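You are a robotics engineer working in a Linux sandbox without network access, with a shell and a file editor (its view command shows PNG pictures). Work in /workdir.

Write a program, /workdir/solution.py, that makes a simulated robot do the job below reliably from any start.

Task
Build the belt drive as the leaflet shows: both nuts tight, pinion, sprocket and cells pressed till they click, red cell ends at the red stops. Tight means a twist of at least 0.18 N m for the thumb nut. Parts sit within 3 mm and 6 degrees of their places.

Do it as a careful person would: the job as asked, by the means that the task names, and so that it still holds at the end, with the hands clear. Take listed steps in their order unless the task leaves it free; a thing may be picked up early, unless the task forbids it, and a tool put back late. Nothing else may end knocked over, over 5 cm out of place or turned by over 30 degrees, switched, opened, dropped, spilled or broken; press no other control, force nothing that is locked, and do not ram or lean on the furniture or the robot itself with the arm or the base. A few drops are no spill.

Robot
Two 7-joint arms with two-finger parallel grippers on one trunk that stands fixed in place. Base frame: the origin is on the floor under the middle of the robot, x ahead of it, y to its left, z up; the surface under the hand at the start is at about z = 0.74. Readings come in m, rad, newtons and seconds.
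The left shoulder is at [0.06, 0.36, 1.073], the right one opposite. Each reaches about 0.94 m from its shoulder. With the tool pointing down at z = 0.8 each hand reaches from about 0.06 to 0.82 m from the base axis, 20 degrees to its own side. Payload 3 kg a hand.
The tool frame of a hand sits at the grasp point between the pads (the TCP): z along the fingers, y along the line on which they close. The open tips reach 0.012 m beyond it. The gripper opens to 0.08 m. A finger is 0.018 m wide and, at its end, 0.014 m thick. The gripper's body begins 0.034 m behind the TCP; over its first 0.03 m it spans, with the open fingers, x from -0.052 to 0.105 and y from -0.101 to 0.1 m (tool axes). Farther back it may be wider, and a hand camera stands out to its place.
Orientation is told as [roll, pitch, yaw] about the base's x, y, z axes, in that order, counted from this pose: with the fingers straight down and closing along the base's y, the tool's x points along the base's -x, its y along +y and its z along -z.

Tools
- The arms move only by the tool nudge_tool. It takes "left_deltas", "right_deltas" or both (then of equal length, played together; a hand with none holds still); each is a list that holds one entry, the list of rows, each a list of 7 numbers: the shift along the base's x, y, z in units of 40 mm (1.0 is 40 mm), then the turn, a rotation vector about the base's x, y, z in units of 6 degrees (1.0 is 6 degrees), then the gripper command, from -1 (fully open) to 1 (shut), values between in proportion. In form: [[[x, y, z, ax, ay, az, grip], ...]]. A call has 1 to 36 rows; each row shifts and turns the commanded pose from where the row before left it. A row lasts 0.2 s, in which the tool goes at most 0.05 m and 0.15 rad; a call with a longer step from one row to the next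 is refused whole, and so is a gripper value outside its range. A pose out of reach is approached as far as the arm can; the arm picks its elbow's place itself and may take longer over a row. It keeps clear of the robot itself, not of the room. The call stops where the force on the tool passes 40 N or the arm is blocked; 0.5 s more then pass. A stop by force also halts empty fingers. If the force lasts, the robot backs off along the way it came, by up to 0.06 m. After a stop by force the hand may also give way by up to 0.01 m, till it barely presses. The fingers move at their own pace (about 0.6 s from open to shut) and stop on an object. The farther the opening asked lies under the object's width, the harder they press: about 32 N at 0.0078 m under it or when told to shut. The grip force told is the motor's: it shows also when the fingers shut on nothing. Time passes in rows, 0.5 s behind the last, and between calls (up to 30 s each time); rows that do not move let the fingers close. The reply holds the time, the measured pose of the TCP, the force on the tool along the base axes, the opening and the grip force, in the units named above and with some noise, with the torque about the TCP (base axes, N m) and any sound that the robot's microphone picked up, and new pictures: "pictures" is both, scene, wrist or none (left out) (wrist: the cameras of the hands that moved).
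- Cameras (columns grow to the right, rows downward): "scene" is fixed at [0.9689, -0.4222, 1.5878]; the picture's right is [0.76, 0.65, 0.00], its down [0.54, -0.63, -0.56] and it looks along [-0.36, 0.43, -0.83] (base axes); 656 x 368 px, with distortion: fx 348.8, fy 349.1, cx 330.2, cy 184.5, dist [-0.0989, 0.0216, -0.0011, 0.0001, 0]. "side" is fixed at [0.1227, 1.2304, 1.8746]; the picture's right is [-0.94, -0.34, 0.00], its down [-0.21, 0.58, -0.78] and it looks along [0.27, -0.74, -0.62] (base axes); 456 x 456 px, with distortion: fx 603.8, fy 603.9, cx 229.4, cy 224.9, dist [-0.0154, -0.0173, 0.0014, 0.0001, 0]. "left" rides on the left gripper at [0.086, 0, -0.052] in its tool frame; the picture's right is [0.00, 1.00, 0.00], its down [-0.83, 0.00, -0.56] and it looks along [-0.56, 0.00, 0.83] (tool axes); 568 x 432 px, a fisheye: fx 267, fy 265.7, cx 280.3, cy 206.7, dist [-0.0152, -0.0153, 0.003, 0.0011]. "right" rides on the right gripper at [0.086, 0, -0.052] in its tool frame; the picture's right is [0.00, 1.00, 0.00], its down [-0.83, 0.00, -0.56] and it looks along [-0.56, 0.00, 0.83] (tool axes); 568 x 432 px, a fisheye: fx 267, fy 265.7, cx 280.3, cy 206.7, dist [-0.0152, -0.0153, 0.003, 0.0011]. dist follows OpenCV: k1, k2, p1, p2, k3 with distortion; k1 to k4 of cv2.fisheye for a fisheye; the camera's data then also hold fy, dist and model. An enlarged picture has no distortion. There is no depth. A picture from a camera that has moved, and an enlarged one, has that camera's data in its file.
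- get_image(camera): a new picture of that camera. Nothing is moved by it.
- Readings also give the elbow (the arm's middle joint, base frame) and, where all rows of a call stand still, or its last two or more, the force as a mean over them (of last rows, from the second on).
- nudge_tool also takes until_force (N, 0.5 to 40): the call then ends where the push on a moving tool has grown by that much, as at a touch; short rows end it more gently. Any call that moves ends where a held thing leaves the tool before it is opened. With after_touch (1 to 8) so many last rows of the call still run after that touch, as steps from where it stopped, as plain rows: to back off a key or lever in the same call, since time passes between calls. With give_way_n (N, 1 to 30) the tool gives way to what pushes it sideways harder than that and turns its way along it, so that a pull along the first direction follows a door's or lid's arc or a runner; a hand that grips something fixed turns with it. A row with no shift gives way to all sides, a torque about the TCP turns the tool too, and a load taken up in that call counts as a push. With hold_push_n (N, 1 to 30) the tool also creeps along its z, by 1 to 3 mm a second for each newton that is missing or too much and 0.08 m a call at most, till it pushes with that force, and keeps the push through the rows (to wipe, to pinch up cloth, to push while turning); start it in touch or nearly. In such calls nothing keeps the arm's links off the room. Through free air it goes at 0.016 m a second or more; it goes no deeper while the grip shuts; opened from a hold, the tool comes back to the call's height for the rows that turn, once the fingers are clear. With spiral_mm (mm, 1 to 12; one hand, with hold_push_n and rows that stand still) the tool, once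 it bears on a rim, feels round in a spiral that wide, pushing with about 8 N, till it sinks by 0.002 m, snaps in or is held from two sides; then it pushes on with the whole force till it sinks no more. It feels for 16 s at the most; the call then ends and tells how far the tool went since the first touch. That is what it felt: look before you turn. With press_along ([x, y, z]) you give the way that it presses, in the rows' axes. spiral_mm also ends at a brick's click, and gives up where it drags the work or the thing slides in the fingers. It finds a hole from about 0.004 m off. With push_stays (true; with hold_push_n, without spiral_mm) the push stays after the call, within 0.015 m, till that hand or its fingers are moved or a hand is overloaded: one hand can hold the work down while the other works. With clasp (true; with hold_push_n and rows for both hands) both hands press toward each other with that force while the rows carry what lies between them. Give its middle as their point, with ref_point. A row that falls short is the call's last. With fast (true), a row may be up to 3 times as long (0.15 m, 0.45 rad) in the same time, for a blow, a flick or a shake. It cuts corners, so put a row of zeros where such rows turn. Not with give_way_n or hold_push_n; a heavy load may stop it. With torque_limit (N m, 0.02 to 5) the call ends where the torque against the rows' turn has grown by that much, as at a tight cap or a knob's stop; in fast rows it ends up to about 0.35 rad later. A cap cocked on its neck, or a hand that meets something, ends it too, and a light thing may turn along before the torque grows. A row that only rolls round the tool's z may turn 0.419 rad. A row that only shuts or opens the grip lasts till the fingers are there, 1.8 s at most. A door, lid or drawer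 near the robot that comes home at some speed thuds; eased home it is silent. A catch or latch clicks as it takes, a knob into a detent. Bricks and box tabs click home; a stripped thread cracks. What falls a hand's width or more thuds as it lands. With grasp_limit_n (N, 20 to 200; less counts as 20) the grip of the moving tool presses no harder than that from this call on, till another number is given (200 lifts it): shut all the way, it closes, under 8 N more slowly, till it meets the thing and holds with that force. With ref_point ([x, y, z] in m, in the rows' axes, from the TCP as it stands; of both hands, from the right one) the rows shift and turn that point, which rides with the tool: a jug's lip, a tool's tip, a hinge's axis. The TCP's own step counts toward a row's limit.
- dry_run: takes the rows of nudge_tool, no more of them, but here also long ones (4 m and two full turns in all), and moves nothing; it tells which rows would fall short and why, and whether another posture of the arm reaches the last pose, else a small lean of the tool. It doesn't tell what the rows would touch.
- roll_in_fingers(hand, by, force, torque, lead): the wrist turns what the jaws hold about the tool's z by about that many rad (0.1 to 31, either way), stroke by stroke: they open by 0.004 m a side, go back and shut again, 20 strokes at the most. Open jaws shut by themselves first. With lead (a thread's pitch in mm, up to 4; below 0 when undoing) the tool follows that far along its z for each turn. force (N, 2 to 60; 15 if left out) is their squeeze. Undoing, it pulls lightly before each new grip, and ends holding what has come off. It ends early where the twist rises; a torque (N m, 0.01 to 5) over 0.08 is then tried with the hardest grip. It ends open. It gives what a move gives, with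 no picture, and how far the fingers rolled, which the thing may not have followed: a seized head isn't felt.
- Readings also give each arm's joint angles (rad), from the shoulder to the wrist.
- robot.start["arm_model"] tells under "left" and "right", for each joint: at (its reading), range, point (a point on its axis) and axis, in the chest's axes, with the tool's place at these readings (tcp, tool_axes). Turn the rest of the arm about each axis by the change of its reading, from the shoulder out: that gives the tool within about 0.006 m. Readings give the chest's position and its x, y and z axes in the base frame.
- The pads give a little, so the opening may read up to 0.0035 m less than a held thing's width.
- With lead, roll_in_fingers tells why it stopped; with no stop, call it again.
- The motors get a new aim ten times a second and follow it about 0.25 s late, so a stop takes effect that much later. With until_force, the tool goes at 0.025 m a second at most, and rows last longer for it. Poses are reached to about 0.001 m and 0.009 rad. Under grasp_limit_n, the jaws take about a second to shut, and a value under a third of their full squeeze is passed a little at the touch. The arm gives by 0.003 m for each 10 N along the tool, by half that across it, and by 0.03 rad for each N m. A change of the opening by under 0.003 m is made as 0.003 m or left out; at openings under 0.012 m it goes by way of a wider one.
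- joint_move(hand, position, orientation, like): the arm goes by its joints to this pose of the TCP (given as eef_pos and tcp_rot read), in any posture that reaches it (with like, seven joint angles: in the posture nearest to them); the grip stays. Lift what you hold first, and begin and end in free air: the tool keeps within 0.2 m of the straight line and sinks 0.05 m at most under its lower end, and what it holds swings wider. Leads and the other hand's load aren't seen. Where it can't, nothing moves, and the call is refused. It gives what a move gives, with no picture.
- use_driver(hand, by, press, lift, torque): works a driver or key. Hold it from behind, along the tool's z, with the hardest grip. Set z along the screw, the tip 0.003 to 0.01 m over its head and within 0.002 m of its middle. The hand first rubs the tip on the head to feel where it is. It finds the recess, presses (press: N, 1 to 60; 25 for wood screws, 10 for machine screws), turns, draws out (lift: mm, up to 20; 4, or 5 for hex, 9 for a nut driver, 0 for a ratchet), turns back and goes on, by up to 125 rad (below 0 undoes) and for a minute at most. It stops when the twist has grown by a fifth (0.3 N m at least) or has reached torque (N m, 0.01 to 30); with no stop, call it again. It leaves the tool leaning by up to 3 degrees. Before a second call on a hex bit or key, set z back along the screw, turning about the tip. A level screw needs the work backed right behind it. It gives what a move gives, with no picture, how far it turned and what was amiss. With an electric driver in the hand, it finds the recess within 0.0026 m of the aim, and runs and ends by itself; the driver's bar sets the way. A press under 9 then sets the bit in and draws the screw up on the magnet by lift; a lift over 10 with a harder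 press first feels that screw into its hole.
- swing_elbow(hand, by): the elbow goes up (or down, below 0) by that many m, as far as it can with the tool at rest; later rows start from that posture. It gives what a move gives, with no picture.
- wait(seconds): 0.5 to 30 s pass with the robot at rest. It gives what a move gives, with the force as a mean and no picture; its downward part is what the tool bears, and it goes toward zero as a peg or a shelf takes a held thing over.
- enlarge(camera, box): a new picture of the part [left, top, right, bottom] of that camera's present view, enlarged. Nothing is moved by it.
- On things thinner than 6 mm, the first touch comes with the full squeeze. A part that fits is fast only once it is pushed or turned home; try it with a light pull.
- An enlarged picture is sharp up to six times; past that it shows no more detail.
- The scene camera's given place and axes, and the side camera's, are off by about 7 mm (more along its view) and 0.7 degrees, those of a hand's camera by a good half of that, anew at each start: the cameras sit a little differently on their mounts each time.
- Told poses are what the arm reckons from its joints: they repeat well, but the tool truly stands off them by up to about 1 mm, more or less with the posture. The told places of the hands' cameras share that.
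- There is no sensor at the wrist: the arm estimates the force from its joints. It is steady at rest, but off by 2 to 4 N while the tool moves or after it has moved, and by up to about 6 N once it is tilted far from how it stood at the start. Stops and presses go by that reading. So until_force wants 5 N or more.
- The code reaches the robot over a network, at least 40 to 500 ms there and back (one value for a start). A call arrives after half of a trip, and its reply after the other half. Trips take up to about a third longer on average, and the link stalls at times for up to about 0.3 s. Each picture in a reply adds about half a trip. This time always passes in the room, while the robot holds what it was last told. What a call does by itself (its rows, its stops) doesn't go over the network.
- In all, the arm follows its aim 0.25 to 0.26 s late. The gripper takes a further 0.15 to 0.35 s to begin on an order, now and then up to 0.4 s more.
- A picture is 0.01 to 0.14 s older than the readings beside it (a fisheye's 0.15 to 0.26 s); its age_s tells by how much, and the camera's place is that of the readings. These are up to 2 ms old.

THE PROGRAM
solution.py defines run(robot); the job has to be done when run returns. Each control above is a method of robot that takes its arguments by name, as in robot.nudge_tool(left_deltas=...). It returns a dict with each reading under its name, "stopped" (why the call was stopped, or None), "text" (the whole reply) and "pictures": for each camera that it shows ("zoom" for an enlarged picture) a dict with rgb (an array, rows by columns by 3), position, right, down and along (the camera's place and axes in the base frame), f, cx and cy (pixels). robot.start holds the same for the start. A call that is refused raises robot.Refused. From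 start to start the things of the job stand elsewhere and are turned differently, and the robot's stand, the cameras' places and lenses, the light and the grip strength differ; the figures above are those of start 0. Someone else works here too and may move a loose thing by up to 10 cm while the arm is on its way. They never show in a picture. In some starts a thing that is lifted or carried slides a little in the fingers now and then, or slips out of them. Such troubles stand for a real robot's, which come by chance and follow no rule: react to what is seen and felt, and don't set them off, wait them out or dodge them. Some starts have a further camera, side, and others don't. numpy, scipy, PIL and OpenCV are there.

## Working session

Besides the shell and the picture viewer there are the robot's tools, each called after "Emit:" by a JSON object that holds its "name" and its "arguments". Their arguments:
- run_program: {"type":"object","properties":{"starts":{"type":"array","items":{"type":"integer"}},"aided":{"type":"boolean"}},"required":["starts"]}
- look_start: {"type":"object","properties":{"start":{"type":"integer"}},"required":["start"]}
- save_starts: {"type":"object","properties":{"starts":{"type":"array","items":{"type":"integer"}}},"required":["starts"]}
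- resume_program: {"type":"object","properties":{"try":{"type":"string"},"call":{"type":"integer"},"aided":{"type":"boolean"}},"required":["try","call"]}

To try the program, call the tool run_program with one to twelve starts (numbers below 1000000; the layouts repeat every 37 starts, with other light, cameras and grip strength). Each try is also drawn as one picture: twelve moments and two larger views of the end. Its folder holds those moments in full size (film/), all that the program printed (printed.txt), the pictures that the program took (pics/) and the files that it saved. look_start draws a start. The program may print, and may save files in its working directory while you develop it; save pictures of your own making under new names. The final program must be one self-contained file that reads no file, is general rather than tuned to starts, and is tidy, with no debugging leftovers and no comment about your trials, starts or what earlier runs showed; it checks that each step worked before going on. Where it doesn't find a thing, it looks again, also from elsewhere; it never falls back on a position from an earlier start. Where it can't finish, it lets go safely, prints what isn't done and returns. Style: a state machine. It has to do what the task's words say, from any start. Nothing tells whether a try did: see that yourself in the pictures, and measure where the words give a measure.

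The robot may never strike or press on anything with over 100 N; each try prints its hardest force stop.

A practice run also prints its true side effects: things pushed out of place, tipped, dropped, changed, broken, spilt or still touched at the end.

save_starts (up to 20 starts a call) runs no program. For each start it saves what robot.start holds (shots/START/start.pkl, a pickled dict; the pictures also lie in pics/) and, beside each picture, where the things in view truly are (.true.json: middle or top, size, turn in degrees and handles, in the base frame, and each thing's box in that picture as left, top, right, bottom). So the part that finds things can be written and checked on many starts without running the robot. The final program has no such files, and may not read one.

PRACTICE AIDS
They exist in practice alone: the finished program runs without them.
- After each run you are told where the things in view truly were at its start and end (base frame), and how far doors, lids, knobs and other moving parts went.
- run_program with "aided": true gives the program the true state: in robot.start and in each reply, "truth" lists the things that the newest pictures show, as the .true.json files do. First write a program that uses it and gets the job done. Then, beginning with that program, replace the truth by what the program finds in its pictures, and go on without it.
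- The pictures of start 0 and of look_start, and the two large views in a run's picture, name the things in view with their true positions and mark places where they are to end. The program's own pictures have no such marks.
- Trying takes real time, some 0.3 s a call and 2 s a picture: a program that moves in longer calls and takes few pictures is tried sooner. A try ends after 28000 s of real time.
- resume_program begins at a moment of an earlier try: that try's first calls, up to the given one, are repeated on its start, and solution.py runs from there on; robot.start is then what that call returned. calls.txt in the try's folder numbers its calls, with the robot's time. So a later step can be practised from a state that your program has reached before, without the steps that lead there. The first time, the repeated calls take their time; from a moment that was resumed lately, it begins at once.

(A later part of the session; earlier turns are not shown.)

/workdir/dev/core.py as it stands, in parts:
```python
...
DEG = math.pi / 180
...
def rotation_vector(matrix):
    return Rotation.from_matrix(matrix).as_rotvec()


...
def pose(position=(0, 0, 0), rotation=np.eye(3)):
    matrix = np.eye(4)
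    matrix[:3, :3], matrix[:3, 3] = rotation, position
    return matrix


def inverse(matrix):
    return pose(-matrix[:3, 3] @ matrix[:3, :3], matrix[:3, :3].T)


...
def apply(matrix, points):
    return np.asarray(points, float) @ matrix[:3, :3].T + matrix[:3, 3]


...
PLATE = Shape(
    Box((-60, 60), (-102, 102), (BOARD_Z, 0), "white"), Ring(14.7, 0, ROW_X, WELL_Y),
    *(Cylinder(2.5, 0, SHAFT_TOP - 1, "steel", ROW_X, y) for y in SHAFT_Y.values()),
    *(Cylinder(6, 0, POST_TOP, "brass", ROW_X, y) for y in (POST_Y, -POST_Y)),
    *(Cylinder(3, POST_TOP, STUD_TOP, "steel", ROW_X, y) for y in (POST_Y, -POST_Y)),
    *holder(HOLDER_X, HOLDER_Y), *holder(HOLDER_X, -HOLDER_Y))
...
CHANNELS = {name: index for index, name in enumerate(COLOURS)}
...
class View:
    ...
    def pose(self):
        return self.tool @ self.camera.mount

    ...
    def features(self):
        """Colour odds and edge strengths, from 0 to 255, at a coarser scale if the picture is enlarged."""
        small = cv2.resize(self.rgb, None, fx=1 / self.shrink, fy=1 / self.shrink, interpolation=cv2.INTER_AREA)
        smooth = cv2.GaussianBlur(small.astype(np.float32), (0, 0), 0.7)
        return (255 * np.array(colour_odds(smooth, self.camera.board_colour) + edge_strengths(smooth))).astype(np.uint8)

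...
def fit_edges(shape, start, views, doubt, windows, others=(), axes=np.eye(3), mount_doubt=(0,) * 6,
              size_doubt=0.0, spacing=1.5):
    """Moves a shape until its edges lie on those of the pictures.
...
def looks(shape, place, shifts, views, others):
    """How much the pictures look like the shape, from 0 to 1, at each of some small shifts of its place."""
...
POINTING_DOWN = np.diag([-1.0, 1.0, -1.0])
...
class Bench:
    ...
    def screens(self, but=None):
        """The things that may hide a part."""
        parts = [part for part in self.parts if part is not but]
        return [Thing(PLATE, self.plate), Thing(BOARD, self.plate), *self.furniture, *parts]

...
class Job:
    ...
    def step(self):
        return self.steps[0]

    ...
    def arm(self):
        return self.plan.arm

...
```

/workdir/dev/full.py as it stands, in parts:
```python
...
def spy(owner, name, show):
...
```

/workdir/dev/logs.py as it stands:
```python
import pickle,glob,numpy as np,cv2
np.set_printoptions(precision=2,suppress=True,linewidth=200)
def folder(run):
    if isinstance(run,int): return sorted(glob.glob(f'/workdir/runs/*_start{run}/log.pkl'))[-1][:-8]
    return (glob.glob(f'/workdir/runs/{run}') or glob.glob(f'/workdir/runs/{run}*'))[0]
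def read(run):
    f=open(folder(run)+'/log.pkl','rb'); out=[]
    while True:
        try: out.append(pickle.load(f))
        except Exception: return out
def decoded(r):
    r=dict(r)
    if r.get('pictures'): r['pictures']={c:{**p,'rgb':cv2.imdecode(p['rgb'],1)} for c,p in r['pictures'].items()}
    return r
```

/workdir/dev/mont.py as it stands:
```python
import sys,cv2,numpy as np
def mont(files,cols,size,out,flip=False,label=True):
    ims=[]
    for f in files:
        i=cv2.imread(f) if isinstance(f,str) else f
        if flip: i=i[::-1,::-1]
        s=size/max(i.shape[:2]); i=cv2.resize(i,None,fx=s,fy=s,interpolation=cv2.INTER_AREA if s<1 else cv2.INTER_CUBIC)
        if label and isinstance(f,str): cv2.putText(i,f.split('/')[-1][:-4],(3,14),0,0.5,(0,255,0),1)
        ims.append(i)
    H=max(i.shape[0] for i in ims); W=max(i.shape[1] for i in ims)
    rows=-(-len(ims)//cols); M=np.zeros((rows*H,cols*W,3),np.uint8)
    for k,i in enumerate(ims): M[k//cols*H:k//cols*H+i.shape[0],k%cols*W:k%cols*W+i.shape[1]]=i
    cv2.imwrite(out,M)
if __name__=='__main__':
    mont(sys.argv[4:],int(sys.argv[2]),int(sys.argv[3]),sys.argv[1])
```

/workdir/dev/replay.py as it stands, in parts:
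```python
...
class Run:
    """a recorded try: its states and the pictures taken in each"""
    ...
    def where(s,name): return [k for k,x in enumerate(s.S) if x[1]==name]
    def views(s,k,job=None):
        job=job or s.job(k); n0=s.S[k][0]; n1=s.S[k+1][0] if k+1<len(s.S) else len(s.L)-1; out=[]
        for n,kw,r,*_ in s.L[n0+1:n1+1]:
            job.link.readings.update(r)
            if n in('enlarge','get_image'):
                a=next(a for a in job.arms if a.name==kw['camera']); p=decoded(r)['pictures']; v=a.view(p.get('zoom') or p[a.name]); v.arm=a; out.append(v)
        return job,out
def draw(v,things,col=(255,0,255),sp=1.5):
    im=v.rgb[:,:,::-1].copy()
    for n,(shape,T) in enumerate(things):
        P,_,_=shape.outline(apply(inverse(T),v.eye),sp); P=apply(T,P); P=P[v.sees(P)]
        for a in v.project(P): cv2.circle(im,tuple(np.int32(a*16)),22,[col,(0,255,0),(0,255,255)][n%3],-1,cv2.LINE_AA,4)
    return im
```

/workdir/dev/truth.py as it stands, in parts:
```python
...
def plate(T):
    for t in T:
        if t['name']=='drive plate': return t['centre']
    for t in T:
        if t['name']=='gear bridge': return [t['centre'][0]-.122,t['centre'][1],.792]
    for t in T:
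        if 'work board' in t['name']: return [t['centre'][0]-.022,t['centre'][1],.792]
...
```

View /tmp/m.png

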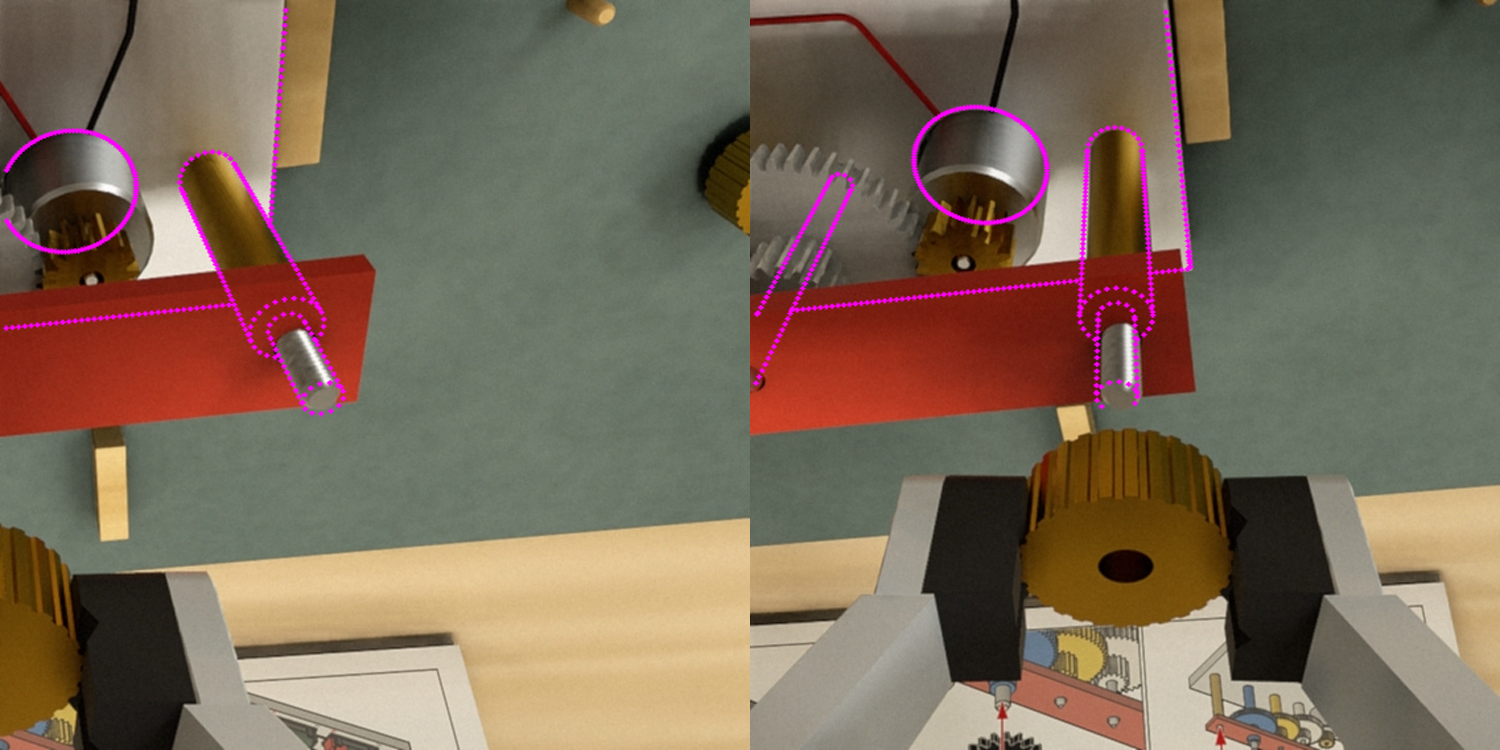

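```bash
cd /workdir/dev; cat > t_d.py <<'EOF'
from replay import *
import glob
for d in sorted(glob.glob('/workdir/runs/023_*')):
    L=read(d.split('/')[-1]); A=[];B=[];dt=[];age=[]
    for i in range(1,len(L)-2):
        if L[i][0]=='nudge_tool' and L[i+1][0]=='enlarge' and L[i+2][0]=='enlarge':
            h=L[i+1][1]['camera']; p=[np.array(L[i+j][2][h+'_eef_pos'])*1e3 for j in range(3)]; t=[L[i+j][2]['time_s'] for j in range(3)]
            A.append(p[1]-p[0]); B.append(p[2]-p[1]); dt.append(np.diff(t)); age.append(L[i+1][2]['pictures']['zoom'].get('age_s',0))
    if A: print(d[-3:],len(A),'rms first',np.sqrt(np.mean(np.square(A),0)),'second',np.sqrt(np.mean(np.square(B),0)),'dt',np.mean(dt,0),'age %.2f'%np.mean(age))
L=read('023_start164')
for i in list(range(505,511))+list(range(520,526)):
    r=L[i][2]; print(i,L[i][0],r['time_s'],np.array(r['left_eef_pos'])*1e3,np.array(r['left_tcp_rot'])/DEG, [ (np.array(p['position'])*1e3,p.get('age_s')) for p in (r.get('pictures') or {}).values()])
EOF
python3 t_d.py
```

```text
Traceback (most recent call last):
  File "/workdir/dev/t_d.py", line 7, in <module>
    h=L[i+1][1]['camera']; p=[np.array(L[i+j][2][h+'_eef_pos'])*1e3 for j in range(3)]; t=[L[i+j][2]['time_s'] for j in range(3)]
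                                       ~~~~~~~~~^^^^^^^^^^^^^^
KeyError: 'right_eef_pos'
```

```bash
cd /workdir/dev; cat > t_d.py <<'EOF'
from replay import *
L=read('023_start164')
for i in list(range(505,511))+list(range(520,526)):
    r=L[i][2]; print(i,L[i][0],r.get('time_s'),np.array(r.get('left_eef_pos',0))*1e3,np.array(r.get('left_tcp_rot',0))/DEG, [ (np.array(p['position'])*1e3,p.get('age_s'),np.array(p['along'])*100) for p in (r.get('pictures') or {}).values()])
print(L[506][2].keys(),L[506][2]['text'],L[506][2]['pictures']['zoom'].keys()); print(L[505][2]['text'])
EOF
python3 t_d.py
```

```text
505 nudge_tool 818.7 [675.8  76.8 885. ] [-0.17  0.29 -7.68] []
506 enlarge None 0.0 0.0 [(array([591.2,  88.5, 937. ]), 0.195, array([ 55.22,  -7.73, -83.  ]))]
507 enlarge None 0.0 0.0 [(array([591.2,  88.5, 936.9]), 0.196, array([ 55.21,  -7.74, -83.01]))]
508 nudge_tool 820.3 [684.1 131.3 865.7] [-0.11 -0.17 -7.73] []
509 enlarge None 0.0 0.0 [(array([598.6, 142.5, 916.7]), 0.188, array([ 55.92,  -7.66, -82.54]))]
510 enlarge None 0.0 0.0 [(array([598.6, 142.5, 916.8]), 0.189, array([ 55.93,  -7.65, -82.54]))]
520 nudge_tool 835.8 [676.6  75.9 884. ] [ 0.   -0.11 -7.51] []
521 enlarge None 0.0 0.0 [(array([591.7,  86.8, 935.2]), 0.198, array([ 55.84,  -7.38, -82.63]))]
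522 enlarge None 0.0 0.0 [(array([591.6,  86.8, 935.3]), 0.208, array([ 55.86,  -7.42, -82.6 ]))]
523 nudge_tool 837.4 [684.  130.3 865.6] [-0.11  0.29 -7.62] []
524 enlarge None 0.0 0.0 [(array([599.4, 141.5, 917.5]), 0.191, array([ 55.19,  -7.57, -83.05]))]
525 enlarge None 0.0 0.0 [(array([599.4, 141.8, 917.2]), 0.201, array([ 55.18,  -7.56, -83.06]))]
dict_keys(['stopped', 'text', '2.64 times; it has an f, cx and cy of its own', 'truth', 'pictures']) 2.64 times; it has an f, cx and cy of its own dict_keys(['position', 'right', 'down', 'along', 'f', 'cx', 'cy', 'age_s', 'rgb'])
time_s: 818.7
left_eef_pos: [0.6758, 0.0768, 0.885]
left_tcp_rot: [-0.003, 0.005, -0.134]
left_force: [1.0, -0.4, 0.0]
left_moment: [-0.03, 0.23, -0.07]
left_width: 0.0242
left_grasp_force: 28.8
left_joint angles: [0.396, 0.607, 0.038, 1.688, -0.024, 0.85, 0.311]
left_elbow: [0.2881, 0.2611, 1.285]
right_eef_pos: [0.6794, -0.3874, 1.0002]
right_tcp_rot: [0.002, -0.005, 0.004]
right_force: [1.0, -0.2, 1.0]
right_moment: [-0.03, 0.27, -0.08]
right_width: 0.08
right_grasp_force: 0.1
right_joint angles: [0.007, 0.281, -0.056, 1.885, 0.021, 0.97, -0.063]
right_elbow: [0.227, -0.363, 1.354]
left joints allow a turn about the tool's z of: [4.363, -2.269]
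chest position: [0.0001, -0.0001, 1.0731]
chest axes: [[1.0, 0.0, 0.0], [0.0, 1.0, 0.0], [0.0, 0.0, 1.0]]
stops so far: 1, the hardest at 40 N
```

```bash
cd /workdir/dev; cat > t_d.py <<'EOF'
from replay import *
import glob
def cam(p): return pose(1000*np.array(p['position']),Rotation.from_matrix(np.transpose([p[a] for a in('right','down','along')])).as_matrix())
def tool(r,h): return pose(1e3*np.array(r[h+'_eef_pos']),Rotation.from_euler('xyz',r[h+'_tcp_rot']).as_matrix()@POINTING_DOWN)
for d in sorted(glob.glob('/workdir/runs/023_*')):
    L=read(d.split('/')[-1]); A=[];B=[];dt=[]
    M={h:inverse(tool(L[0][2],h))@cam(L[0][2]['pictures'][h]) for h in('left','right')}
    for i in range(1,len(L)-3):
        if L[i][0]=='nudge_tool' and L[i+1][0]=='enlarge' and L[i+2][0]=='enlarge':
            h=L[i+1][1]['camera']; T=[tool(L[i][2],h)]+[cam(L[i+j][2]['pictures']['zoom'])@inverse(M[h]) for j in (1,2)]
            e=lambda a,b:[*apply(inverse(a)@b,(0,0,40))-(0,0,40),*rotation_vector((inverse(a)@b)[:3,:3])*1e3]
            A.append(e(T[0],T[1])); B.append(e(T[1],T[2]))
            if L[i+3][0]=='nudge_tool' and 'until_force' not in L[i+3][1]: dt.append(L[i+3][2]['time_s']-L[i][2]['time_s']-.2*len(L[i+3][1][h+'_deltas'][0])-.5)
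    if A: print(d[-3:],len(A),'rms first',np.sqrt(np.mean(np.square(A),0)),'second',np.sqrt(np.mean(np.square(B),0)),'gap %.2f'%np.median(dt))
EOF
python3 t_d.py
```

```text
149 28 rms first [0.76 0.69 0.45 1.33 1.53 0.71] second [0.05 0.08 0.1  0.1  0.14 0.14] gap 1.80
157 4 rms first [0.91 1.23 0.61 1.76 1.18 0.37] second [0.08 0.08 0.12 0.11 0.1  0.2 ] gap 0.65
160 28 rms first [0.61 1.1  0.32 1.38 1.63 1.1 ] second [0.11 0.12 0.14 0.23 0.16 0.62] gap 1.25
164 30 rms first [0.68 0.96 0.29 1.15 1.87 0.69] second [0.08 0.1  0.13 0.17 0.15 0.19] gap 0.40
170 28 rms first [0.79 1.32 0.33 1.7  2.   1.59] second [0.09 0.2  0.12 0.19 0.23 0.13] gap 1.70
172 2 rms first [0.45 1.01 0.12 0.97 1.01 0.99] second [0.02 0.04 0.08 0.24 0.13 0.08] gap 0.55
175 30 rms first [0.77 0.94 0.3  1.16 1.35 1.04] second [0.14 0.16 0.13 0.22 0.17 0.2 ] gap 0.90
177 4 rms first [0.96 0.25 0.18 2.7  0.84 0.41] second [0.07 0.04 0.07 0.23 0.1  0.24] gap 1.40
179 28 rms first [1.17 0.53 0.34 1.11 1.06 0.99] second [0.14 0.14 0.17 0.22 0.19 0.23] gap 0.75
181 28 rms first [0.62 0.83 0.41 0.77 1.08 1.25] second [0.09 0.08 0.2  0.16 0.17 0.21] gap 1.45
184 10 rms first [1.57 0.57 0.36 1.71 1.17 1.4 ] second [0.08 0.08 0.06 0.12 0.11 0.1 ] gap 1.75
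```

```bash
cd /workdir/dev; cat > t_d.py <<'EOF'
from replay import *
import glob
def cam(p): return pose(1000*np.array(p['position']),Rotation.from_matrix(np.transpose([p[a] for a in('right','down','along')])).as_matrix())
def tool(r,h): return pose(1e3*np.array(r[h+'_eef_pos']),Rotation.from_euler('xyz',r[h+'_tcp_rot']).as_matrix()@POINTING_DOWN)
for d in ('023_start164','023_start170'):
    L=read(d); n=0
    M={h:inverse(tool(L[0][2],h))@cam(L[0][2]['pictures'][h]) for h in('left','right')}
    print(M['left'][:3,3],M['right'][:3,3])
    for i in range(1,len(L)-3):
        if L[i][0]=='nudge_tool' and L[i+1][0]=='enlarge' and L[i+2][0]=='enlarge' and n<14:
            h=L[i+1][1]['camera']; T=[tool(L[i][2],h)]+[cam(L[i+j][2]['pictures']['zoom'])@inverse(M[h]) for j in (1,2)]; n+=1
            rows=np.array(L[i][1][h+'_deltas'][0])
            print(i,h[0],'last rows',F_(rows[-1,:3]*40),F_(rows[-1,3:6]*6),'settle',F_(T[1][:3,3]-T[0][:3,3]),F_(rotation_vector(T[1][:3,:3]@T[0][:3,:3].T)*1e3),'yaw %.0f'%(L[i][2][h+'_tcp_rot'][2]/DEG))
EOF
python3 t_d.py
```

```text
[ 85.4  -0.3 -51.4] [ 86.21  -0.8  -52.43]
63 r last rows (0.0,-0.0,-4.3) (0.0,0.0,0.0) settle (0.7,-0.4,0.4) (-0.8,1.6,0.2) yaw -94
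66 r last rows (0.0,0.0,-3.4) (0.0,0.0,0.0) settle (0.9,-0.8,0.3) (-1.6,1.6,0.2) yaw -94
128 r last rows (0.0,0.0,-4.2) (0.0,0.0,0.0) settle (-0.9,-0.7,-0.0) (0.5,1.4,-0.0) yaw 88
131 r last rows (9.2,-0.0,-3.3) (0.0,-0.0,-0.0) settle (-1.0,-1.0,-0.0) (0.4,2.2,0.6) yaw 87
175 l last rows (0.0,0.0,-3.7) (0.0,0.0,0.0) settle (1.0,0.7,0.0) (-1.7,0.1,0.9) yaw -90
178 l last rows (0.0,0.0,-3.2) (0.0,0.0,0.0) settle (1.1,0.6,-0.1) (-1.6,2.0,-0.6) yaw -90
209 l last rows (2.2,-11.1,0.1) (0.1,0.0,-1.5) settle (1.1,0.6,0.0) (-3.6,0.0,0.8) yaw -90
212 l last rows (9.2,-0.1,-3.4) (-0.0,0.0,0.0) settle (0.9,0.5,0.3) (-2.5,-0.9,-0.3) yaw -90
244 l last rows (-2.6,-12.4,0.8) (-0.0,0.0,-0.0) settle (-0.1,0.4,0.4) (-1.0,-1.5,0.5) yaw -15
247 l last rows (2.4,8.9,-3.3) (0.0,-0.0,-0.0) settle (-0.2,0.4,0.0) (0.6,-1.4,0.9) yaw -15
297 l last rows (-2.4,-0.4,0.5) (-0.2,1.9,0.4) settle (1.7,0.5,-1.3) (-1.7,2.2,0.9) yaw -128
300 l last rows (-4.1,4.9,-5.1) (0.0,-0.1,0.1) settle (1.5,0.4,-0.9) (-0.8,1.2,0.3) yaw -128
328 l last rows (-7.5,-9.4,1.2) (-0.0,0.0,0.0) settle (0.5,0.7,0.0) (-1.8,1.2,-0.1) yaw -60
331 l last rows (7.8,4.6,-3.2) (0.0,-0.0,0.0) settle (0.3,0.7,0.0) (-2.2,-0.6,-0.5) yaw -60
[ 87.3    0.69 -50.8 ] [ 86.2    1.18 -52.9 ]
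67 r last rows (0.0,-0.0,-7.4) (0.0,0.0,0.0) settle (1.7,0.6,0.5) (2.3,1.2,0.7) yaw 85
70 r last rows (9.2,-0.1,-3.4) (-0.0,0.0,-0.0) settle (2.0,0.2,0.2) (2.8,0.8,-7.5) yaw 85
113 r last rows (0.0,0.0,-4.3) (0.0,-0.0,-0.0) settle (1.3,0.4,1.0) (2.5,1.5,1.4) yaw 82
116 r last rows (9.2,-0.1,-3.4) (0.0,-0.0,0.1) settle (1.4,0.9,0.9) (3.5,-0.1,1.2) yaw 82
175 l last rows (0.0,0.0,-4.0) (0.0,0.0,0.0) settle (-1.6,-0.4,0.2) (-0.5,2.4,-0.3) yaw -68
178 l last rows (0.0,0.0,-2.2) (0.0,0.0,0.0) settle (-1.3,-0.8,-0.1) (-1.2,1.1,0.1) yaw -67
210 l last rows (2.3,-11.6,0.2) (0.1,0.0,-1.5) settle (-1.6,-0.9,-0.4) (0.9,1.1,0.6) yaw -83
213 l last rows (9.1,1.2,-3.4) (-0.1,-0.0,-0.0) settle (-1.4,-0.5,-0.8) (0.4,1.7,1.2) yaw -83
250 l last rows (-4.6,-11.4,1.2) (0.0,0.0,-0.0) settle (-0.5,0.4,-0.5) (-0.0,-0.6,-0.3) yaw -0
253 l last rows (0.1,9.3,-3.4) (0.0,-0.0,0.0) settle (-0.2,-0.3,0.3) (1.0,0.6,1.0) yaw 0
288 l last rows (-7.9,-10.2,1.6) (0.0,0.0,-0.0) settle (-2.1,0.6,0.1) (1.6,2.8,0.4) yaw -135
291 l last rows (6.5,-6.5,-3.3) (-0.0,-0.0,-0.0) settle (-2.3,0.9,0.0) (1.0,0.4,1.1) yaw -135
319 l last rows (-4.3,-9.0,1.6) (-0.0,0.0,-0.0) settle (-2.2,1.0,-0.5) (1.4,1.4,0.3) yaw -173
322 l last rows (0.0,0.0,-1.0) (0.0,0.0,0.0) settle (-2.2,1.3,0.3) (2.5,1.2,-0.0) yaw -173
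```

```bash
cd /workdir/dev; cat > t_d.py <<'EOF'
from replay import *
import glob
def cam(p): return pose(1000*np.array(p['position']),Rotation.from_matrix(np.transpose([p[a] for a in('right','down','along')])).as_matrix())
def tool(r,h): return pose(1e3*np.array(r[h+'_eef_pos']),Rotation.from_euler('xyz',r[h+'_tcp_rot']).as_matrix()@POINTING_DOWN)
for d in ('023_start170',):
    L=read(d); n=0; h='left'; r=L[0][2]
    for i in range(0,330):
        if h+'_eef_pos' in L[i][2]: r=L[i][2]
        P=L[i][2].get('pictures') or {}
        p=P.get(h) or (P.get('zoom') if L[i][1].get('camera')==h else None)
        if p and (i<3 or L[i-1][0]=='nudge_tool'):
            T=tool(r,h); C=cam(p); M=inverse(T)@C
            print(i,L[i][0][:4],F_(T[:3,3]),F_(np.array(r[h+'_tcp_rot'])/DEG),'d',F_(C[:3,3]-apply(T,(86,0,-52))),'in tool',F_(M[:3,3]-(86,0,-52)),'along',F_(1e3*M[:3,2]))
EOF
python3 t_d.py
```

```text
0 star (545.7,265.1,1093.9) (0.0,0.0,0.1) d (-1.3,0.7,-1.2) in tool (1.3,0.7,1.2) along (-562.0,0.0,827.2)
1 get_ (545.7,265.1,1093.9) (0.0,0.0,0.1) d (-1.1,0.5,-1.0) in tool (1.1,0.5,1.0) along (-562.1,-0.4,827.1)
4 get_ (560.3,170.3,1018.9) (0.1,0.0,0.0) d (-1.6,0.4,0.2) in tool (1.6,0.4,-0.2) along (-562.2,-1.0,827.0)
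9 get_ (451.6,245.8,959.6) (-0.1,-0.1,0.1) d (-1.5,0.1,-0.8) in tool (1.5,0.1,0.8) along (-560.3,1.7,828.3)
11 get_ (571.8,385.9,960.4) (0.0,0.1,0.0) d (-1.1,0.6,-1.7) in tool (1.1,0.6,1.7) along (-563.0,0.7,826.4)
13 get_ (713.0,365.4,949.7) (0.2,12.0,0.0) d (-1.6,0.7,-1.4) in tool (1.2,0.7,1.7) along (-563.2,0.5,826.3)
15 get_ (721.9,196.4,949.7) (0.2,11.9,0.1) d (-1.7,0.0,-0.6) in tool (1.6,0.0,0.9) along (-561.6,-0.1,827.4)
17 get_ (561.8,145.4,970.9) (-0.3,0.1,-0.2) d (-1.1,1.0,-1.4) in tool (1.1,1.0,1.4) along (-560.0,-0.1,828.5)
19 enla (562.0,145.7,969.5) (0.2,0.0,-0.2) d (-1.3,0.4,-1.0) in tool (1.3,0.4,1.0) along (-562.1,-0.6,827.1)
21 enla (671.9,106.3,900.5) (-0.2,0.2,-74.7) d (-1.1,0.9,-1.4) in tool (1.1,-0.9,1.4) along (-560.8,-0.2,827.9)
23 enla (642.3,46.6,880.4) (0.0,-20.3,0.3) d (-1.5,0.5,-1.1) in tool (1.8,0.5,0.5) along (-560.4,-2.0,828.2)
26 enla (672.5,45.7,920.4) (0.4,22.2,0.3) d (-1.3,1.1,-0.9) in tool (0.8,1.1,1.3) along (-562.5,1.5,826.8)
28 enla (673.0,-13.1,899.6) (-0.4,0.0,75.2) d (-1.4,0.1,-1.1) in tool (0.2,1.4,1.1) along (-563.7,-0.7,826.0)
147 enla (569.3,204.0,831.8) (-1.1,-1.7,-101.6) d (-0.8,0.7,-0.7) in tool (0.5,-0.9,0.7) along (-561.0,-1.0,827.8)
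149 enla (623.3,192.8,813.3) (-0.9,-1.9,-101.6) d (-1.2,1.1,-1.1) in tool (0.9,-1.4,1.1) along (-561.0,-0.2,827.8)
151 get_ (581.5,191.6,929.0) (0.0,-0.1,0.1) d (-1.4,0.7,-0.9) in tool (1.4,0.7,0.9) along (-562.1,-1.8,827.1)
153 get_ (652.6,272.6,900.3) (-0.2,12.3,-0.2) d (-1.8,0.2,-0.9) in tool (1.6,0.2,1.2) along (-562.7,2.2,826.7)
155 get_ (651.9,111.9,900.5) (0.1,12.1,0.0) d (-1.5,0.6,-1.1) in tool (1.2,0.6,1.3) along (-560.9,-0.2,827.9)
157 enla (681.6,233.3,833.6) (14.6,1.7,-107.8) d (-1.0,0.5,-1.2) in tool (0.1,-1.3,0.9) along (-562.6,-2.6,826.7)
159 enla (627.7,249.5,813.1) (14.7,1.7,-107.8) d (-1.2,1.0,-0.9) in tool (0.5,-1.6,0.6) along (-561.9,-2.0,827.2)
161 enla (667.6,204.0,832.1) (0.2,0.1,-145.1) d (-0.5,0.8,-1.3) in tool (0.0,-0.9,1.3) along (-562.4,-2.1,826.8)
163 enla (637.7,250.0,812.0) (-0.2,0.0,-145.5) d (-0.8,0.4,-1.0) in tool (-0.4,-0.8,1.0) along (-563.1,-2.2,826.4)
176 enla (633.0,80.0,825.4) (0.2,0.1,-68.2) d (-1.3,1.1,-1.0) in tool (1.5,-0.8,1.0) along (-561.6,-2.2,827.4)
179 enla (684.0,101.6,811.8) (0.0,0.2,-67.2) d (-1.2,0.7,-1.3) in tool (1.1,-0.8,1.3) along (-562.5,-1.2,826.8)
194 enla (683.4,101.0,825.1) (0.1,0.0,-45.0) d (-1.2,0.8,-1.2) in tool (1.4,-0.3,1.2) along (-561.1,-1.4,827.8)
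196 enla (683.3,101.3,825.0) (-0.1,-0.1,-134.9) d (-0.9,0.9,-1.2) in tool (0.0,-1.3,1.2) along (-562.9,-1.6,826.6)
198 enla (547.1,239.4,822.0) (0.0,4.4,-61.4) d (-1.2,0.8,-1.1) in tool (1.2,-0.7,1.2) along (-562.6,-1.0,826.7)
200 enla (596.0,265.5,802.4) (-0.1,4.3,-61.4) d (-1.1,0.8,-1.1) in tool (1.1,-0.6,1.2) along (-560.7,0.4,828.0)
211 enla (629.1,93.6,843.5) (0.0,10.4,-82.6) d (-1.1,0.6,-1.2) in tool (0.5,-1.1,1.3) along (-561.1,-0.6,827.8)
214 enla (683.2,100.4,823.6) (0.2,10.1,-82.6) d (-0.9,1.1,-1.7) in tool (0.8,-0.8,1.9) along (-561.5,-1.0,827.5)
233 enla (683.6,100.9,825.9) (-0.1,0.1,-44.8) d (-1.2,0.9,-1.1) in tool (1.5,-0.2,1.1) along (-561.1,-1.5,827.7)
235 enla (683.3,100.6,825.4) (-0.1,0.3,-135.0) d (-0.8,1.0,-1.1) in tool (0.2,-1.3,1.1) along (-562.0,-1.6,827.1)
237 enla (790.4,232.2,824.6) (0.4,-0.7,-0.1) d (-1.6,0.4,-1.2) in tool (1.6,0.4,1.1) along (-561.8,1.0,827.3)
239 enla (791.0,286.0,803.8) (0.4,-0.7,-0.1) d (-1.5,1.0,-1.3) in tool (1.5,1.0,1.3) along (-562.0,1.0,827.2)
251 enla (683.0,13.6,883.6) (-0.1,0.2,-0.4) d (-1.8,1.1,-1.7) in tool (1.8,1.1,1.7) along (-562.5,-0.2,826.8)
254 enla (683.7,70.6,862.7) (0.2,-0.1,0.1) d (-1.5,0.2,-0.8) in tool (1.5,0.2,0.8) along (-561.4,1.4,827.5)
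271 enla (684.0,70.0,816.5) (0.0,0.1,-45.0) d (-1.2,1.1,-1.0) in tool (1.6,-0.1,1.0) along (-561.8,-0.4,827.3)
273 enla (683.9,70.0,817.0) (0.0,-0.1,-134.8) d (-0.5,1.1,-1.0) in tool (0.5,-1.1,1.0) along (-562.6,-2.1,826.7)
275 enla (698.7,237.9,832.1) (0.6,0.0,-135.0) d (-0.9,1.0,-0.9) in tool (0.1,-1.4,0.9) along (-561.5,-1.8,827.5)
277 enla (737.2,198.3,811.9) (0.5,0.0,-135.0) d (-1.2,0.7,-1.6) in tool (-0.3,-1.4,1.6) along (-561.3,-1.1,827.6)
289 enla (644.4,76.1,891.6) (-0.2,0.0,-135.1) d (-0.5,1.0,-1.2) in tool (0.3,-1.1,1.2) along (-562.7,-2.3,826.7)
292 enla (683.6,36.4,871.5) (-0.1,-0.1,-135.2) d (-1.0,1.3,-1.1) in tool (0.2,-1.6,1.1) along (-561.6,-0.2,827.4)
307 enla (684.1,37.7,825.7) (0.1,-0.4,-134.8) d (-1.1,1.0,-1.9) in tool (-0.1,-1.5,1.9) along (-562.2,-4.7,827.0)
309 enla (683.4,37.7,825.4) (0.1,0.1,134.8) d (-0.7,0.4,-1.2) in tool (-0.8,0.3,1.2) along (-564.0,-1.0,825.8)
311 enla (727.6,109.2,839.8) (0.2,-1.0,-164.8) d (-0.6,0.6,-1.3) in tool (-0.4,-0.7,1.3) along (-563.6,-3.9,826.1)
313 enla (741.7,56.1,819.6) (0.4,-0.8,-165.3) d (-0.6,0.8,-1.1) in tool (-0.3,-1.0,1.1) along (-563.4,-1.7,826.2)
320 enla (690.5,-53.0,899.8) (0.0,0.1,-172.6) d (-0.8,0.5,-1.8) in tool (-0.7,-0.6,1.8) along (-562.9,-1.1,826.5)
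323 enla (683.4,1.2,879.4) (-0.2,-0.1,-172.7) d (-0.7,0.6,-1.0) in tool (-0.6,-0.7,1.0) along (-562.7,-2.2,826.7)
```

```bash
cd /workdir/dev; cat > t_d.py <<'EOF'
from replay import *
import glob,re
def cam(p): return pose(1000*np.array(p['position']),Rotation.from_matrix(np.transpose([p[a] for a in('right','down','along')])).as_matrix())
def tool(r,h): return pose(1e3*np.array(r[h+'_eef_pos']),Rotation.from_euler('xyz',r[h+'_tcp_rot']).as_matrix()@POINTING_DOWN)
E=[]
for d in sorted(glob.glob('/workdir/runs/02[23]_*')):
    L=read(d.split('/')[-1]); P=[np.array(eval(x)) for x in re.findall(r'plate (\([^)]*\))',open(d+'/spy.txt').read())]
    if len(P)<2: continue
    tr=[x for n,k,r,*_ in L[:70] for x in r.get('truth') or [] if x['name']=='drive plate']
    true=np.array([*np.array(tr[0]['centre'][:2])*1e3,761]); out=''
    for h,p in zip(('left','right'),P):
        r=L[0][2]; D=[]
        for i in range(0,62):
            if h+'_eef_pos' in L[i][2]: r=L[i][2]
            Q=L[i][2].get('pictures') or {}
            q=Q.get(h) or (Q.get('zoom') if L[i][1].get('camera')==h else None)
            if q: D.append(cam(q)[:3,3]-apply(tool(r,h),(86,0,-52)))
        dd=np.mean(D,0); out+='  %s plate-true %s d %s sum %s'%(h[0],F_(p-true),F_(dd),F_(p-true+dd)); E.append([*(p-true),*(p-true+dd)])
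    print(d[-3:],out)
E=np.array(E); print(E.std(0),(E[::2]-E[1::2]).std(0))
EOF
python3 t_d.py
```

```text
117   l plate-true (-0.2,-0.4,0.0) d (-1.2,0.7,-1.0) sum (-1.4,0.3,-1.0)  r plate-true (-1.1,1.7,0.0) d (0.1,0.5,0.7) sum (-1.0,2.2,0.7)
121   l plate-true (0.0,-1.2,0.0) d (-0.9,0.8,-0.9) sum (-0.9,-0.4,-0.9)  r plate-true (-0.1,0.4,0.0) d (0.2,0.6,0.7) sum (0.1,1.0,0.7)
136   l plate-true (-0.7,-0.4,0.0) d (-1.1,0.4,-0.8) sum (-1.8,0.0,-0.8)  r plate-true (-0.5,0.3,0.0) d (-0.8,0.6,0.2) sum (-1.3,0.9,0.2)
137   l plate-true (0.0,0.4,0.0) d (-0.0,1.1,-1.0) sum (-0.0,1.5,-1.0)  r plate-true (0.1,0.6,0.0) d (0.5,-0.2,0.8) sum (0.6,0.4,0.8)
149   l plate-true (-0.4,0.4,0.0) d (-0.0,0.9,-0.9) sum (-0.4,1.3,-0.9)  r plate-true (-0.3,0.9,0.0) d (0.4,-0.2,0.8) sum (0.1,0.7,0.8)
157   l plate-true (0.1,1.3,0.0) d (0.0,1.1,-1.0) sum (0.1,2.4,-1.0)  r plate-true (0.4,0.7,0.0) d (0.6,-0.4,0.8) sum (1.0,0.3,0.8)
160   l plate-true (-0.3,0.4,0.0) d (0.6,-0.7,-0.8) sum (0.3,-0.3,-0.8)  r plate-true (-0.2,0.0,0.0) d (-0.6,-0.8,0.7) sum (-0.8,-0.8,0.7)
164   l plate-true (-0.5,0.3,0.0) d (0.4,-0.4,-0.8) sum (-0.1,-0.1,-0.8)  r plate-true (-0.3,-0.3,0.0) d (-0.2,-0.5,0.5) sum (-0.5,-0.8,0.5)
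170   l plate-true (-0.2,0.5,0.0) d (-1.4,0.5,-1.0) sum (-1.6,1.0,-1.0)  r plate-true (-0.9,0.6,0.0) d (-0.1,0.9,0.7) sum (-1.0,1.5,0.7)
172   l plate-true (-0.1,0.0,0.0) d (-0.1,-0.9,-0.8) sum (-0.2,-0.9,-0.8)  r plate-true (1.0,0.0,0.0) d (-0.9,-0.3,0.7) sum (0.1,-0.3,0.7)
175   l plate-true (0.8,0.3,0.0) d (0.8,-0.2,-1.1) sum (1.6,0.1,-1.1)  r plate-true (0.0,-0.1,0.0) d (-0.3,-0.8,0.7) sum (-0.3,-0.9,0.7)
177   l plate-true (0.3,0.1,0.0) d (-1.5,-0.7,-1.2) sum (-1.2,-0.6,-1.2)  r plate-true (0.7,0.6,0.0) d (-0.9,0.7,0.9) sum (-0.2,1.3,0.9)
179   l plate-true (0.5,-0.4,0.0) d (0.2,0.7,-0.7) sum (0.7,0.3,-0.7)  r plate-true (0.6,-0.8,0.0) d (0.3,-0.4,0.5) sum (0.9,-1.2,0.5)
181   l plate-true (0.0,0.5,0.0) d (-0.1,-0.9,-1.0) sum (-0.1,-0.4,-1.0)  r plate-true (-0.2,0.4,0.0) d (-1.0,-0.3,0.6) sum (-1.2,0.1,0.6)
184   l plate-true (0.1,0.8,0.0) d (0.4,0.8,-1.0) sum (0.5,1.6,-1.0)  r plate-true (-0.4,-0.2,0.0) d (0.4,-0.4,0.9) sum (-0.0,-0.6,0.9)
[0.47 0.58 0.   0.81 0.95 0.83] [0.5  0.81 0.   0.83 1.29 0.25]
```

```bash
cd /workdir/dev; cat > t_d.py <<'EOF'
from replay import *
import glob,re
for d in ('023_start164','023_start170','023_start160','023_start179'):
    L=[x for x in read(d) if 'left_eef_pos' in x[2]]; idle=[];still=[];still2=[];small=[]
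    g=lambda r,h:np.r_[np.array(r[h+'_eef_pos'])*1e3,np.array(r[h+'_tcp_rot'])*1e3]
    for z,a,b in zip(L,L[1:],L[2:]):
        if b[0]!='nudge_tool' or a[0]!='nudge_tool': continue
        for h in('left','right'):
            dlt=g(b[2],h)-g(a[2],h)
            if h+'_deltas' not in b[1]:
                if h+'_deltas' not in a[1]: idle.append(dlt)
            elif len(b[1])==1 and abs(np.array(a[2][h+'_force'])).max()<3:
                rows=np.array(b[1][h+'_deltas'][0])
                if abs(rows[:,:6]).max()<1e-6 and rows[0,6]<1: still.append(dlt)
                elif abs(rows[:,:6].sum(0)).max()<.05 and rows[0,6]==a[1].get(h+'_deltas',[[[9]*7]])[0][0][6]: small.append([*(dlt[:3]-rows[:,:3].sum(0)*40),*(rows[:,:3].sum(0)*40)])
    rob=lambda v:1.48*np.median(abs(np.array(v)),0)
    s=np.array(small); print(d,'idle',rob(idle),'still',len(still),rob(still),'small',len(s),rob(s),'slope',[round(np.polyfit(s[:,3+k],s[:,k],1)[0],2) for k in range(3)])
EOF
python3 t_d.py
```

```text
023_start164 idle [0.   0.15 0.   0.   0.   0.  ] still 22 [0.   0.15 0.15 0.   0.   0.  ] small 79 [0.4  0.49 0.44 0.39 0.47 0.58] slope [np.float64(0.32), np.float64(0.3), np.float64(0.03)]
023_start170 idle [0.15 0.15 0.   0.   0.   0.  ] still 24 [0.07 0.15 0.15 0.   0.   0.  ] small 106 [0.36 0.52 0.54 0.4  0.5  0.69] slope [np.float64(0.37), np.float64(0.45), np.float64(0.43)]
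023_start160 idle [0.   0.15 0.   0.   0.   0.  ] still 28 [0.07 0.15 0.15 0.   0.   0.  ] small 92 [0.32 0.41 0.48 0.48 0.44 0.46] slope [np.float64(0.47), np.float64(0.39), np.float64(0.5)]
023_start179 idle [0. 0. 0. 0. 0. 0.] still 29 [0.15 0.15 0.15 1.48 0.   0.  ] small 91 [0.44 0.46 0.56 0.55 0.55 0.57] slope [np.float64(0.34), np.float64(0.47), np.float64(0.47)]
```

```bash
cd /workdir/dev; cat > t_d.py <<'EOF'
from replay import *
import glob,re
def cam(p): return pose(1000*np.array(p['position']),Rotation.from_matrix(np.transpose([p[a] for a in('right','down','along')])).as_matrix())
def tool(r,h): return pose(1e3*np.array(r[h+'_eef_pos']),Rotation.from_euler('xyz',r[h+'_tcp_rot']).as_matrix()@POINTING_DOWN)
for d in ('023_start164','023_start170','023_start160','023_start179'):
  L=read(d)
  for h in('left','right'):
    rows=[]; last=None
    for i in range(1,len(L)-1):
        n,k,r=L[i][:3]
        if n=='nudge_tool' and h+'_deltas' in k and last is not None and L[i+1][0]=='enlarge' and L[i+1][1]['camera']==h and last[1]:
            R=np.array(k[h+'_deltas'][0]); C=cam(L[i+1][2]['pictures']['zoom']); T=tool(r,h)
            e=T[:3,3]-last[0][:3,3]-R[:,:3].sum(0)*40
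            dd=C[:3,3]-apply(T,(86,0,-52))
            entry=[*e,*dd]
            if last[2] is not None and abs(R[:,3:6].sum(0)).max()<.5:
                entry+=list(dd-last[2]); rows.append(entry)
            last=(T,True,dd); continue
        if h+'_eef_pos' in r: last=(tool(r,h),not r['stopped'],None)
    a=np.array(rows); print(d,h,len(a),'sd e',a[:,:3].std(0),'sd dd',a[:,6:].std(0),'corr',[round(np.corrcoef(a[:,j],a[:,6+j])[0,1],2) for j in range(3)])
EOF
python3 t_d.py
```

```text
023_start164 left 19 sd e [0.27 0.31 0.54] sd dd [0.22 0.21 0.29] corr [np.float64(-0.31), np.float64(-0.32), np.float64(-0.84)]
023_start164 right 13 sd e [0.38 0.42 0.34] sd dd [0.3  0.19 0.29] corr [np.float64(0.03), np.float64(-0.76), np.float64(0.01)]
023_start170 left 19 sd e [0.36 0.6  0.33] sd dd [0.28 0.41 0.43] corr [np.float64(-0.33), np.float64(-0.86), np.float64(-0.55)]
023_start170 right 15 sd e [0.34 0.51 0.43] sd dd [0.4  0.55 0.29] corr [np.float64(-0.47), np.float64(-0.62), np.float64(0.31)]
023_start160 left 18 sd e [0.43 0.4  0.4 ] sd dd [0.25 0.46 0.3 ] corr [np.float64(-0.12), np.float64(-0.52), np.float64(-0.42)]
023_start160 right 14 sd e [0.42 0.48 0.47] sd dd [0.38 0.3  0.39] corr [np.float64(-0.68), np.float64(-0.5), np.float64(-0.59)]
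023_start179 left 17 sd e [0.3  0.46 0.29] sd dd [0.25 0.24 0.23] corr [np.float64(-0.35), np.float64(-0.49), np.float64(-0.3)]
023_start179 right 14 sd e [0.35 0.46 0.46] sd dd [0.26 0.33 0.33] corr [np.float64(-0.31), np.float64(-0.3), np.float64(-0.41)]
```

```bash
cd /workdir/dev; cat > t_d.py <<'EOF'
from replay import *
import sys
for name in sys.argv[1:]:
  R=Run('023_start'+name); out={'left':[],'right':[]}
  for k in R.where('aim'):
    job,V=R.views(k); V=V[::2]; b=job.bench
    if len(V)<2: continue
    row=[]
    for dz,vs in ((1.5,V),(0,V),(0,V[1:])):
        fit=fit_edges(PLATE,b.plate,vs,(1.5,1.5,dz,0,0,.006),(3,2,1,.7,.7),b.parts); row+=list((fit.pose@job.step.seat-b.plate@job.step.seat)[:3,3])
    if fit.support>.25: out[job.arm.name].append(row)
  for h,a in out.items():
    a=np.array(a); print(name,h[0],len(a),'mean',a.mean(0)[[0,1,2,3,4,6,7]],'sd',a.std(0)[[0,1,2,3,4,6,7]],flush=True)
EOF
(python3 t_d.py 164 170 160 > /tmp/a.txt & python3 t_d.py 175 179 181 149 >/tmp/b.txt; wait); cat /tmp/a.txt /tmp/b.txt
```

```text
164 l 8 mean [ 0.49  0.51 -0.73  0.39  0.51  0.39  0.37] sd [0.58 0.25 1.26 0.48 0.25 0.72 0.57]
164 r 5 mean [ 0.18 -0.09 -0.16  0.29 -0.38  0.37 -0.62] sd [0.34 0.31 1.05 0.41 0.43 0.34 0.56]
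170 l 8 mean [ 0.89 -0.02  0.53  0.9  -0.06  0.88 -0.12] sd [0.34 0.53 0.46 0.2  0.52 0.16 0.56]
170 r 6 mean [-0.41  0.04 -0.08 -0.5   0.01 -0.53  0.26] sd [0.33 0.26 0.6  0.36 0.35 0.4  0.36]
160 l 8 mean [ 0.04  0.15 -0.04  0.06  0.17  0.17  0.1 ] sd [0.24 0.59 0.28 0.24 0.55 0.39 0.43]
160 r 6 mean [-0.01 -0.18  0.57  0.17 -0.06  0.07 -0.11] sd [0.26 0.39 0.3  0.29 0.53 0.32 0.56]
175 l 8 mean [ 0.31  0.32 -0.2   0.3   0.32  0.37  0.31] sd [0.55 0.41 0.86 0.4  0.33 0.38 0.31]
175 r 7 mean [-0.35 -0.09  0.47 -0.28 -0.02 -0.45 -0.  ] sd [0.29 0.28 0.51 0.28 0.16 0.35 0.16]
179 l 8 mean [-0.5   0.92  0.57 -0.37  0.86 -0.4   0.94] sd [0.55 0.6  0.58 0.63 0.67 0.63 0.68]
179 r 6 mean [-0.17  0.16  0.2  -0.14  0.22 -0.09  0.19] sd [0.4  0.48 0.34 0.46 0.48 0.31 0.48]
181 l 8 mean [ 0.37  0.    0.28  0.45 -0.03  0.43 -0.02] sd [0.26 0.19 0.4  0.22 0.28 0.23 0.26]
181 r 6 mean [-0.03 -0.27 -0.08  0.02 -0.35 -0.04 -0.25] sd [0.33 0.62 0.4  0.37 0.66 0.29 0.69]
149 l 8 mean [ 0.46 -0.19 -0.19  0.51 -0.15  0.57 -0.15] sd [0.47 0.71 0.55 0.48 0.68 0.35 0.69]
149 r 6 mean [0.01 0.13 0.32 0.03 0.16 0.02 0.22] sd [0.5  0.72 0.6  0.53 0.7  0.49 0.55]
```

```bash
cd /workdir/dev; grep -h -B1 "Done: put the white bush" ../runs/023*/spy.txt | grep seated; grep -h "seated" ../runs/02[23]*/spy.txt | awk '{print $2}' | sort | head -20 | tr '\n' ' '; cat > t_d.py <<'EOF'
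from replay import *
R=Run('023_start184'); k=R.where('verify')[-1]; job,V=R.views(k); b=job.bench; kind=job.step.kind
ims=[v.rgb[:,:,::-1] for v in V]+[draw(v,[(kind.shape,job.seat)]) for v in V]+[np.repeat(v.features[CHANNELS['white']][...,None],3,2) for v in V]
mont(ims,3,480,'/tmp/m.png')
o=b.screens(); f=fit_edges(kind.shape,job.seat,V,(1.5,1.5,1.5,0,0,0),(1.5,1,.6,.6),o); print(f.support,looks(kind.shape,f.pose,np.zeros((1,3)),V,o))
EOF
python3 t_d.py
```

```text
      seated? 0.44 (-0.3,-0.3,0.3) rot(0.0,0.0,0.1)
      seated? 0.47 (-0.0,0.1,0.4) rot(0.0,0.0,0.1)
      seated? 0.37 (1.7,-0.2,0.6) rot(0.0,0.0,0.0)
      seated? 0.33 (0.1,-0.4,0.4) rot(0.0,0.0,0.1)
      seated? 0.39 (0.2,-0.7,-0.0) rot(0.0,0.0,0.1)
      seated? 0.40 (-0.8,0.6,0.6) rot(0.0,0.0,0.0)
      seated? 0.42 (0.5,0.1,-0.0) rot(0.0,0.0,-0.0)
0.05 0.28 0.33 0.37 0.39 0.39 0.40 0.41 0.42 0.44 0.47 0.47 0.47 0.47 0.48 0.50 0.51 0.52 0.52 0.53 0.5252264095597479 [0.11]
```

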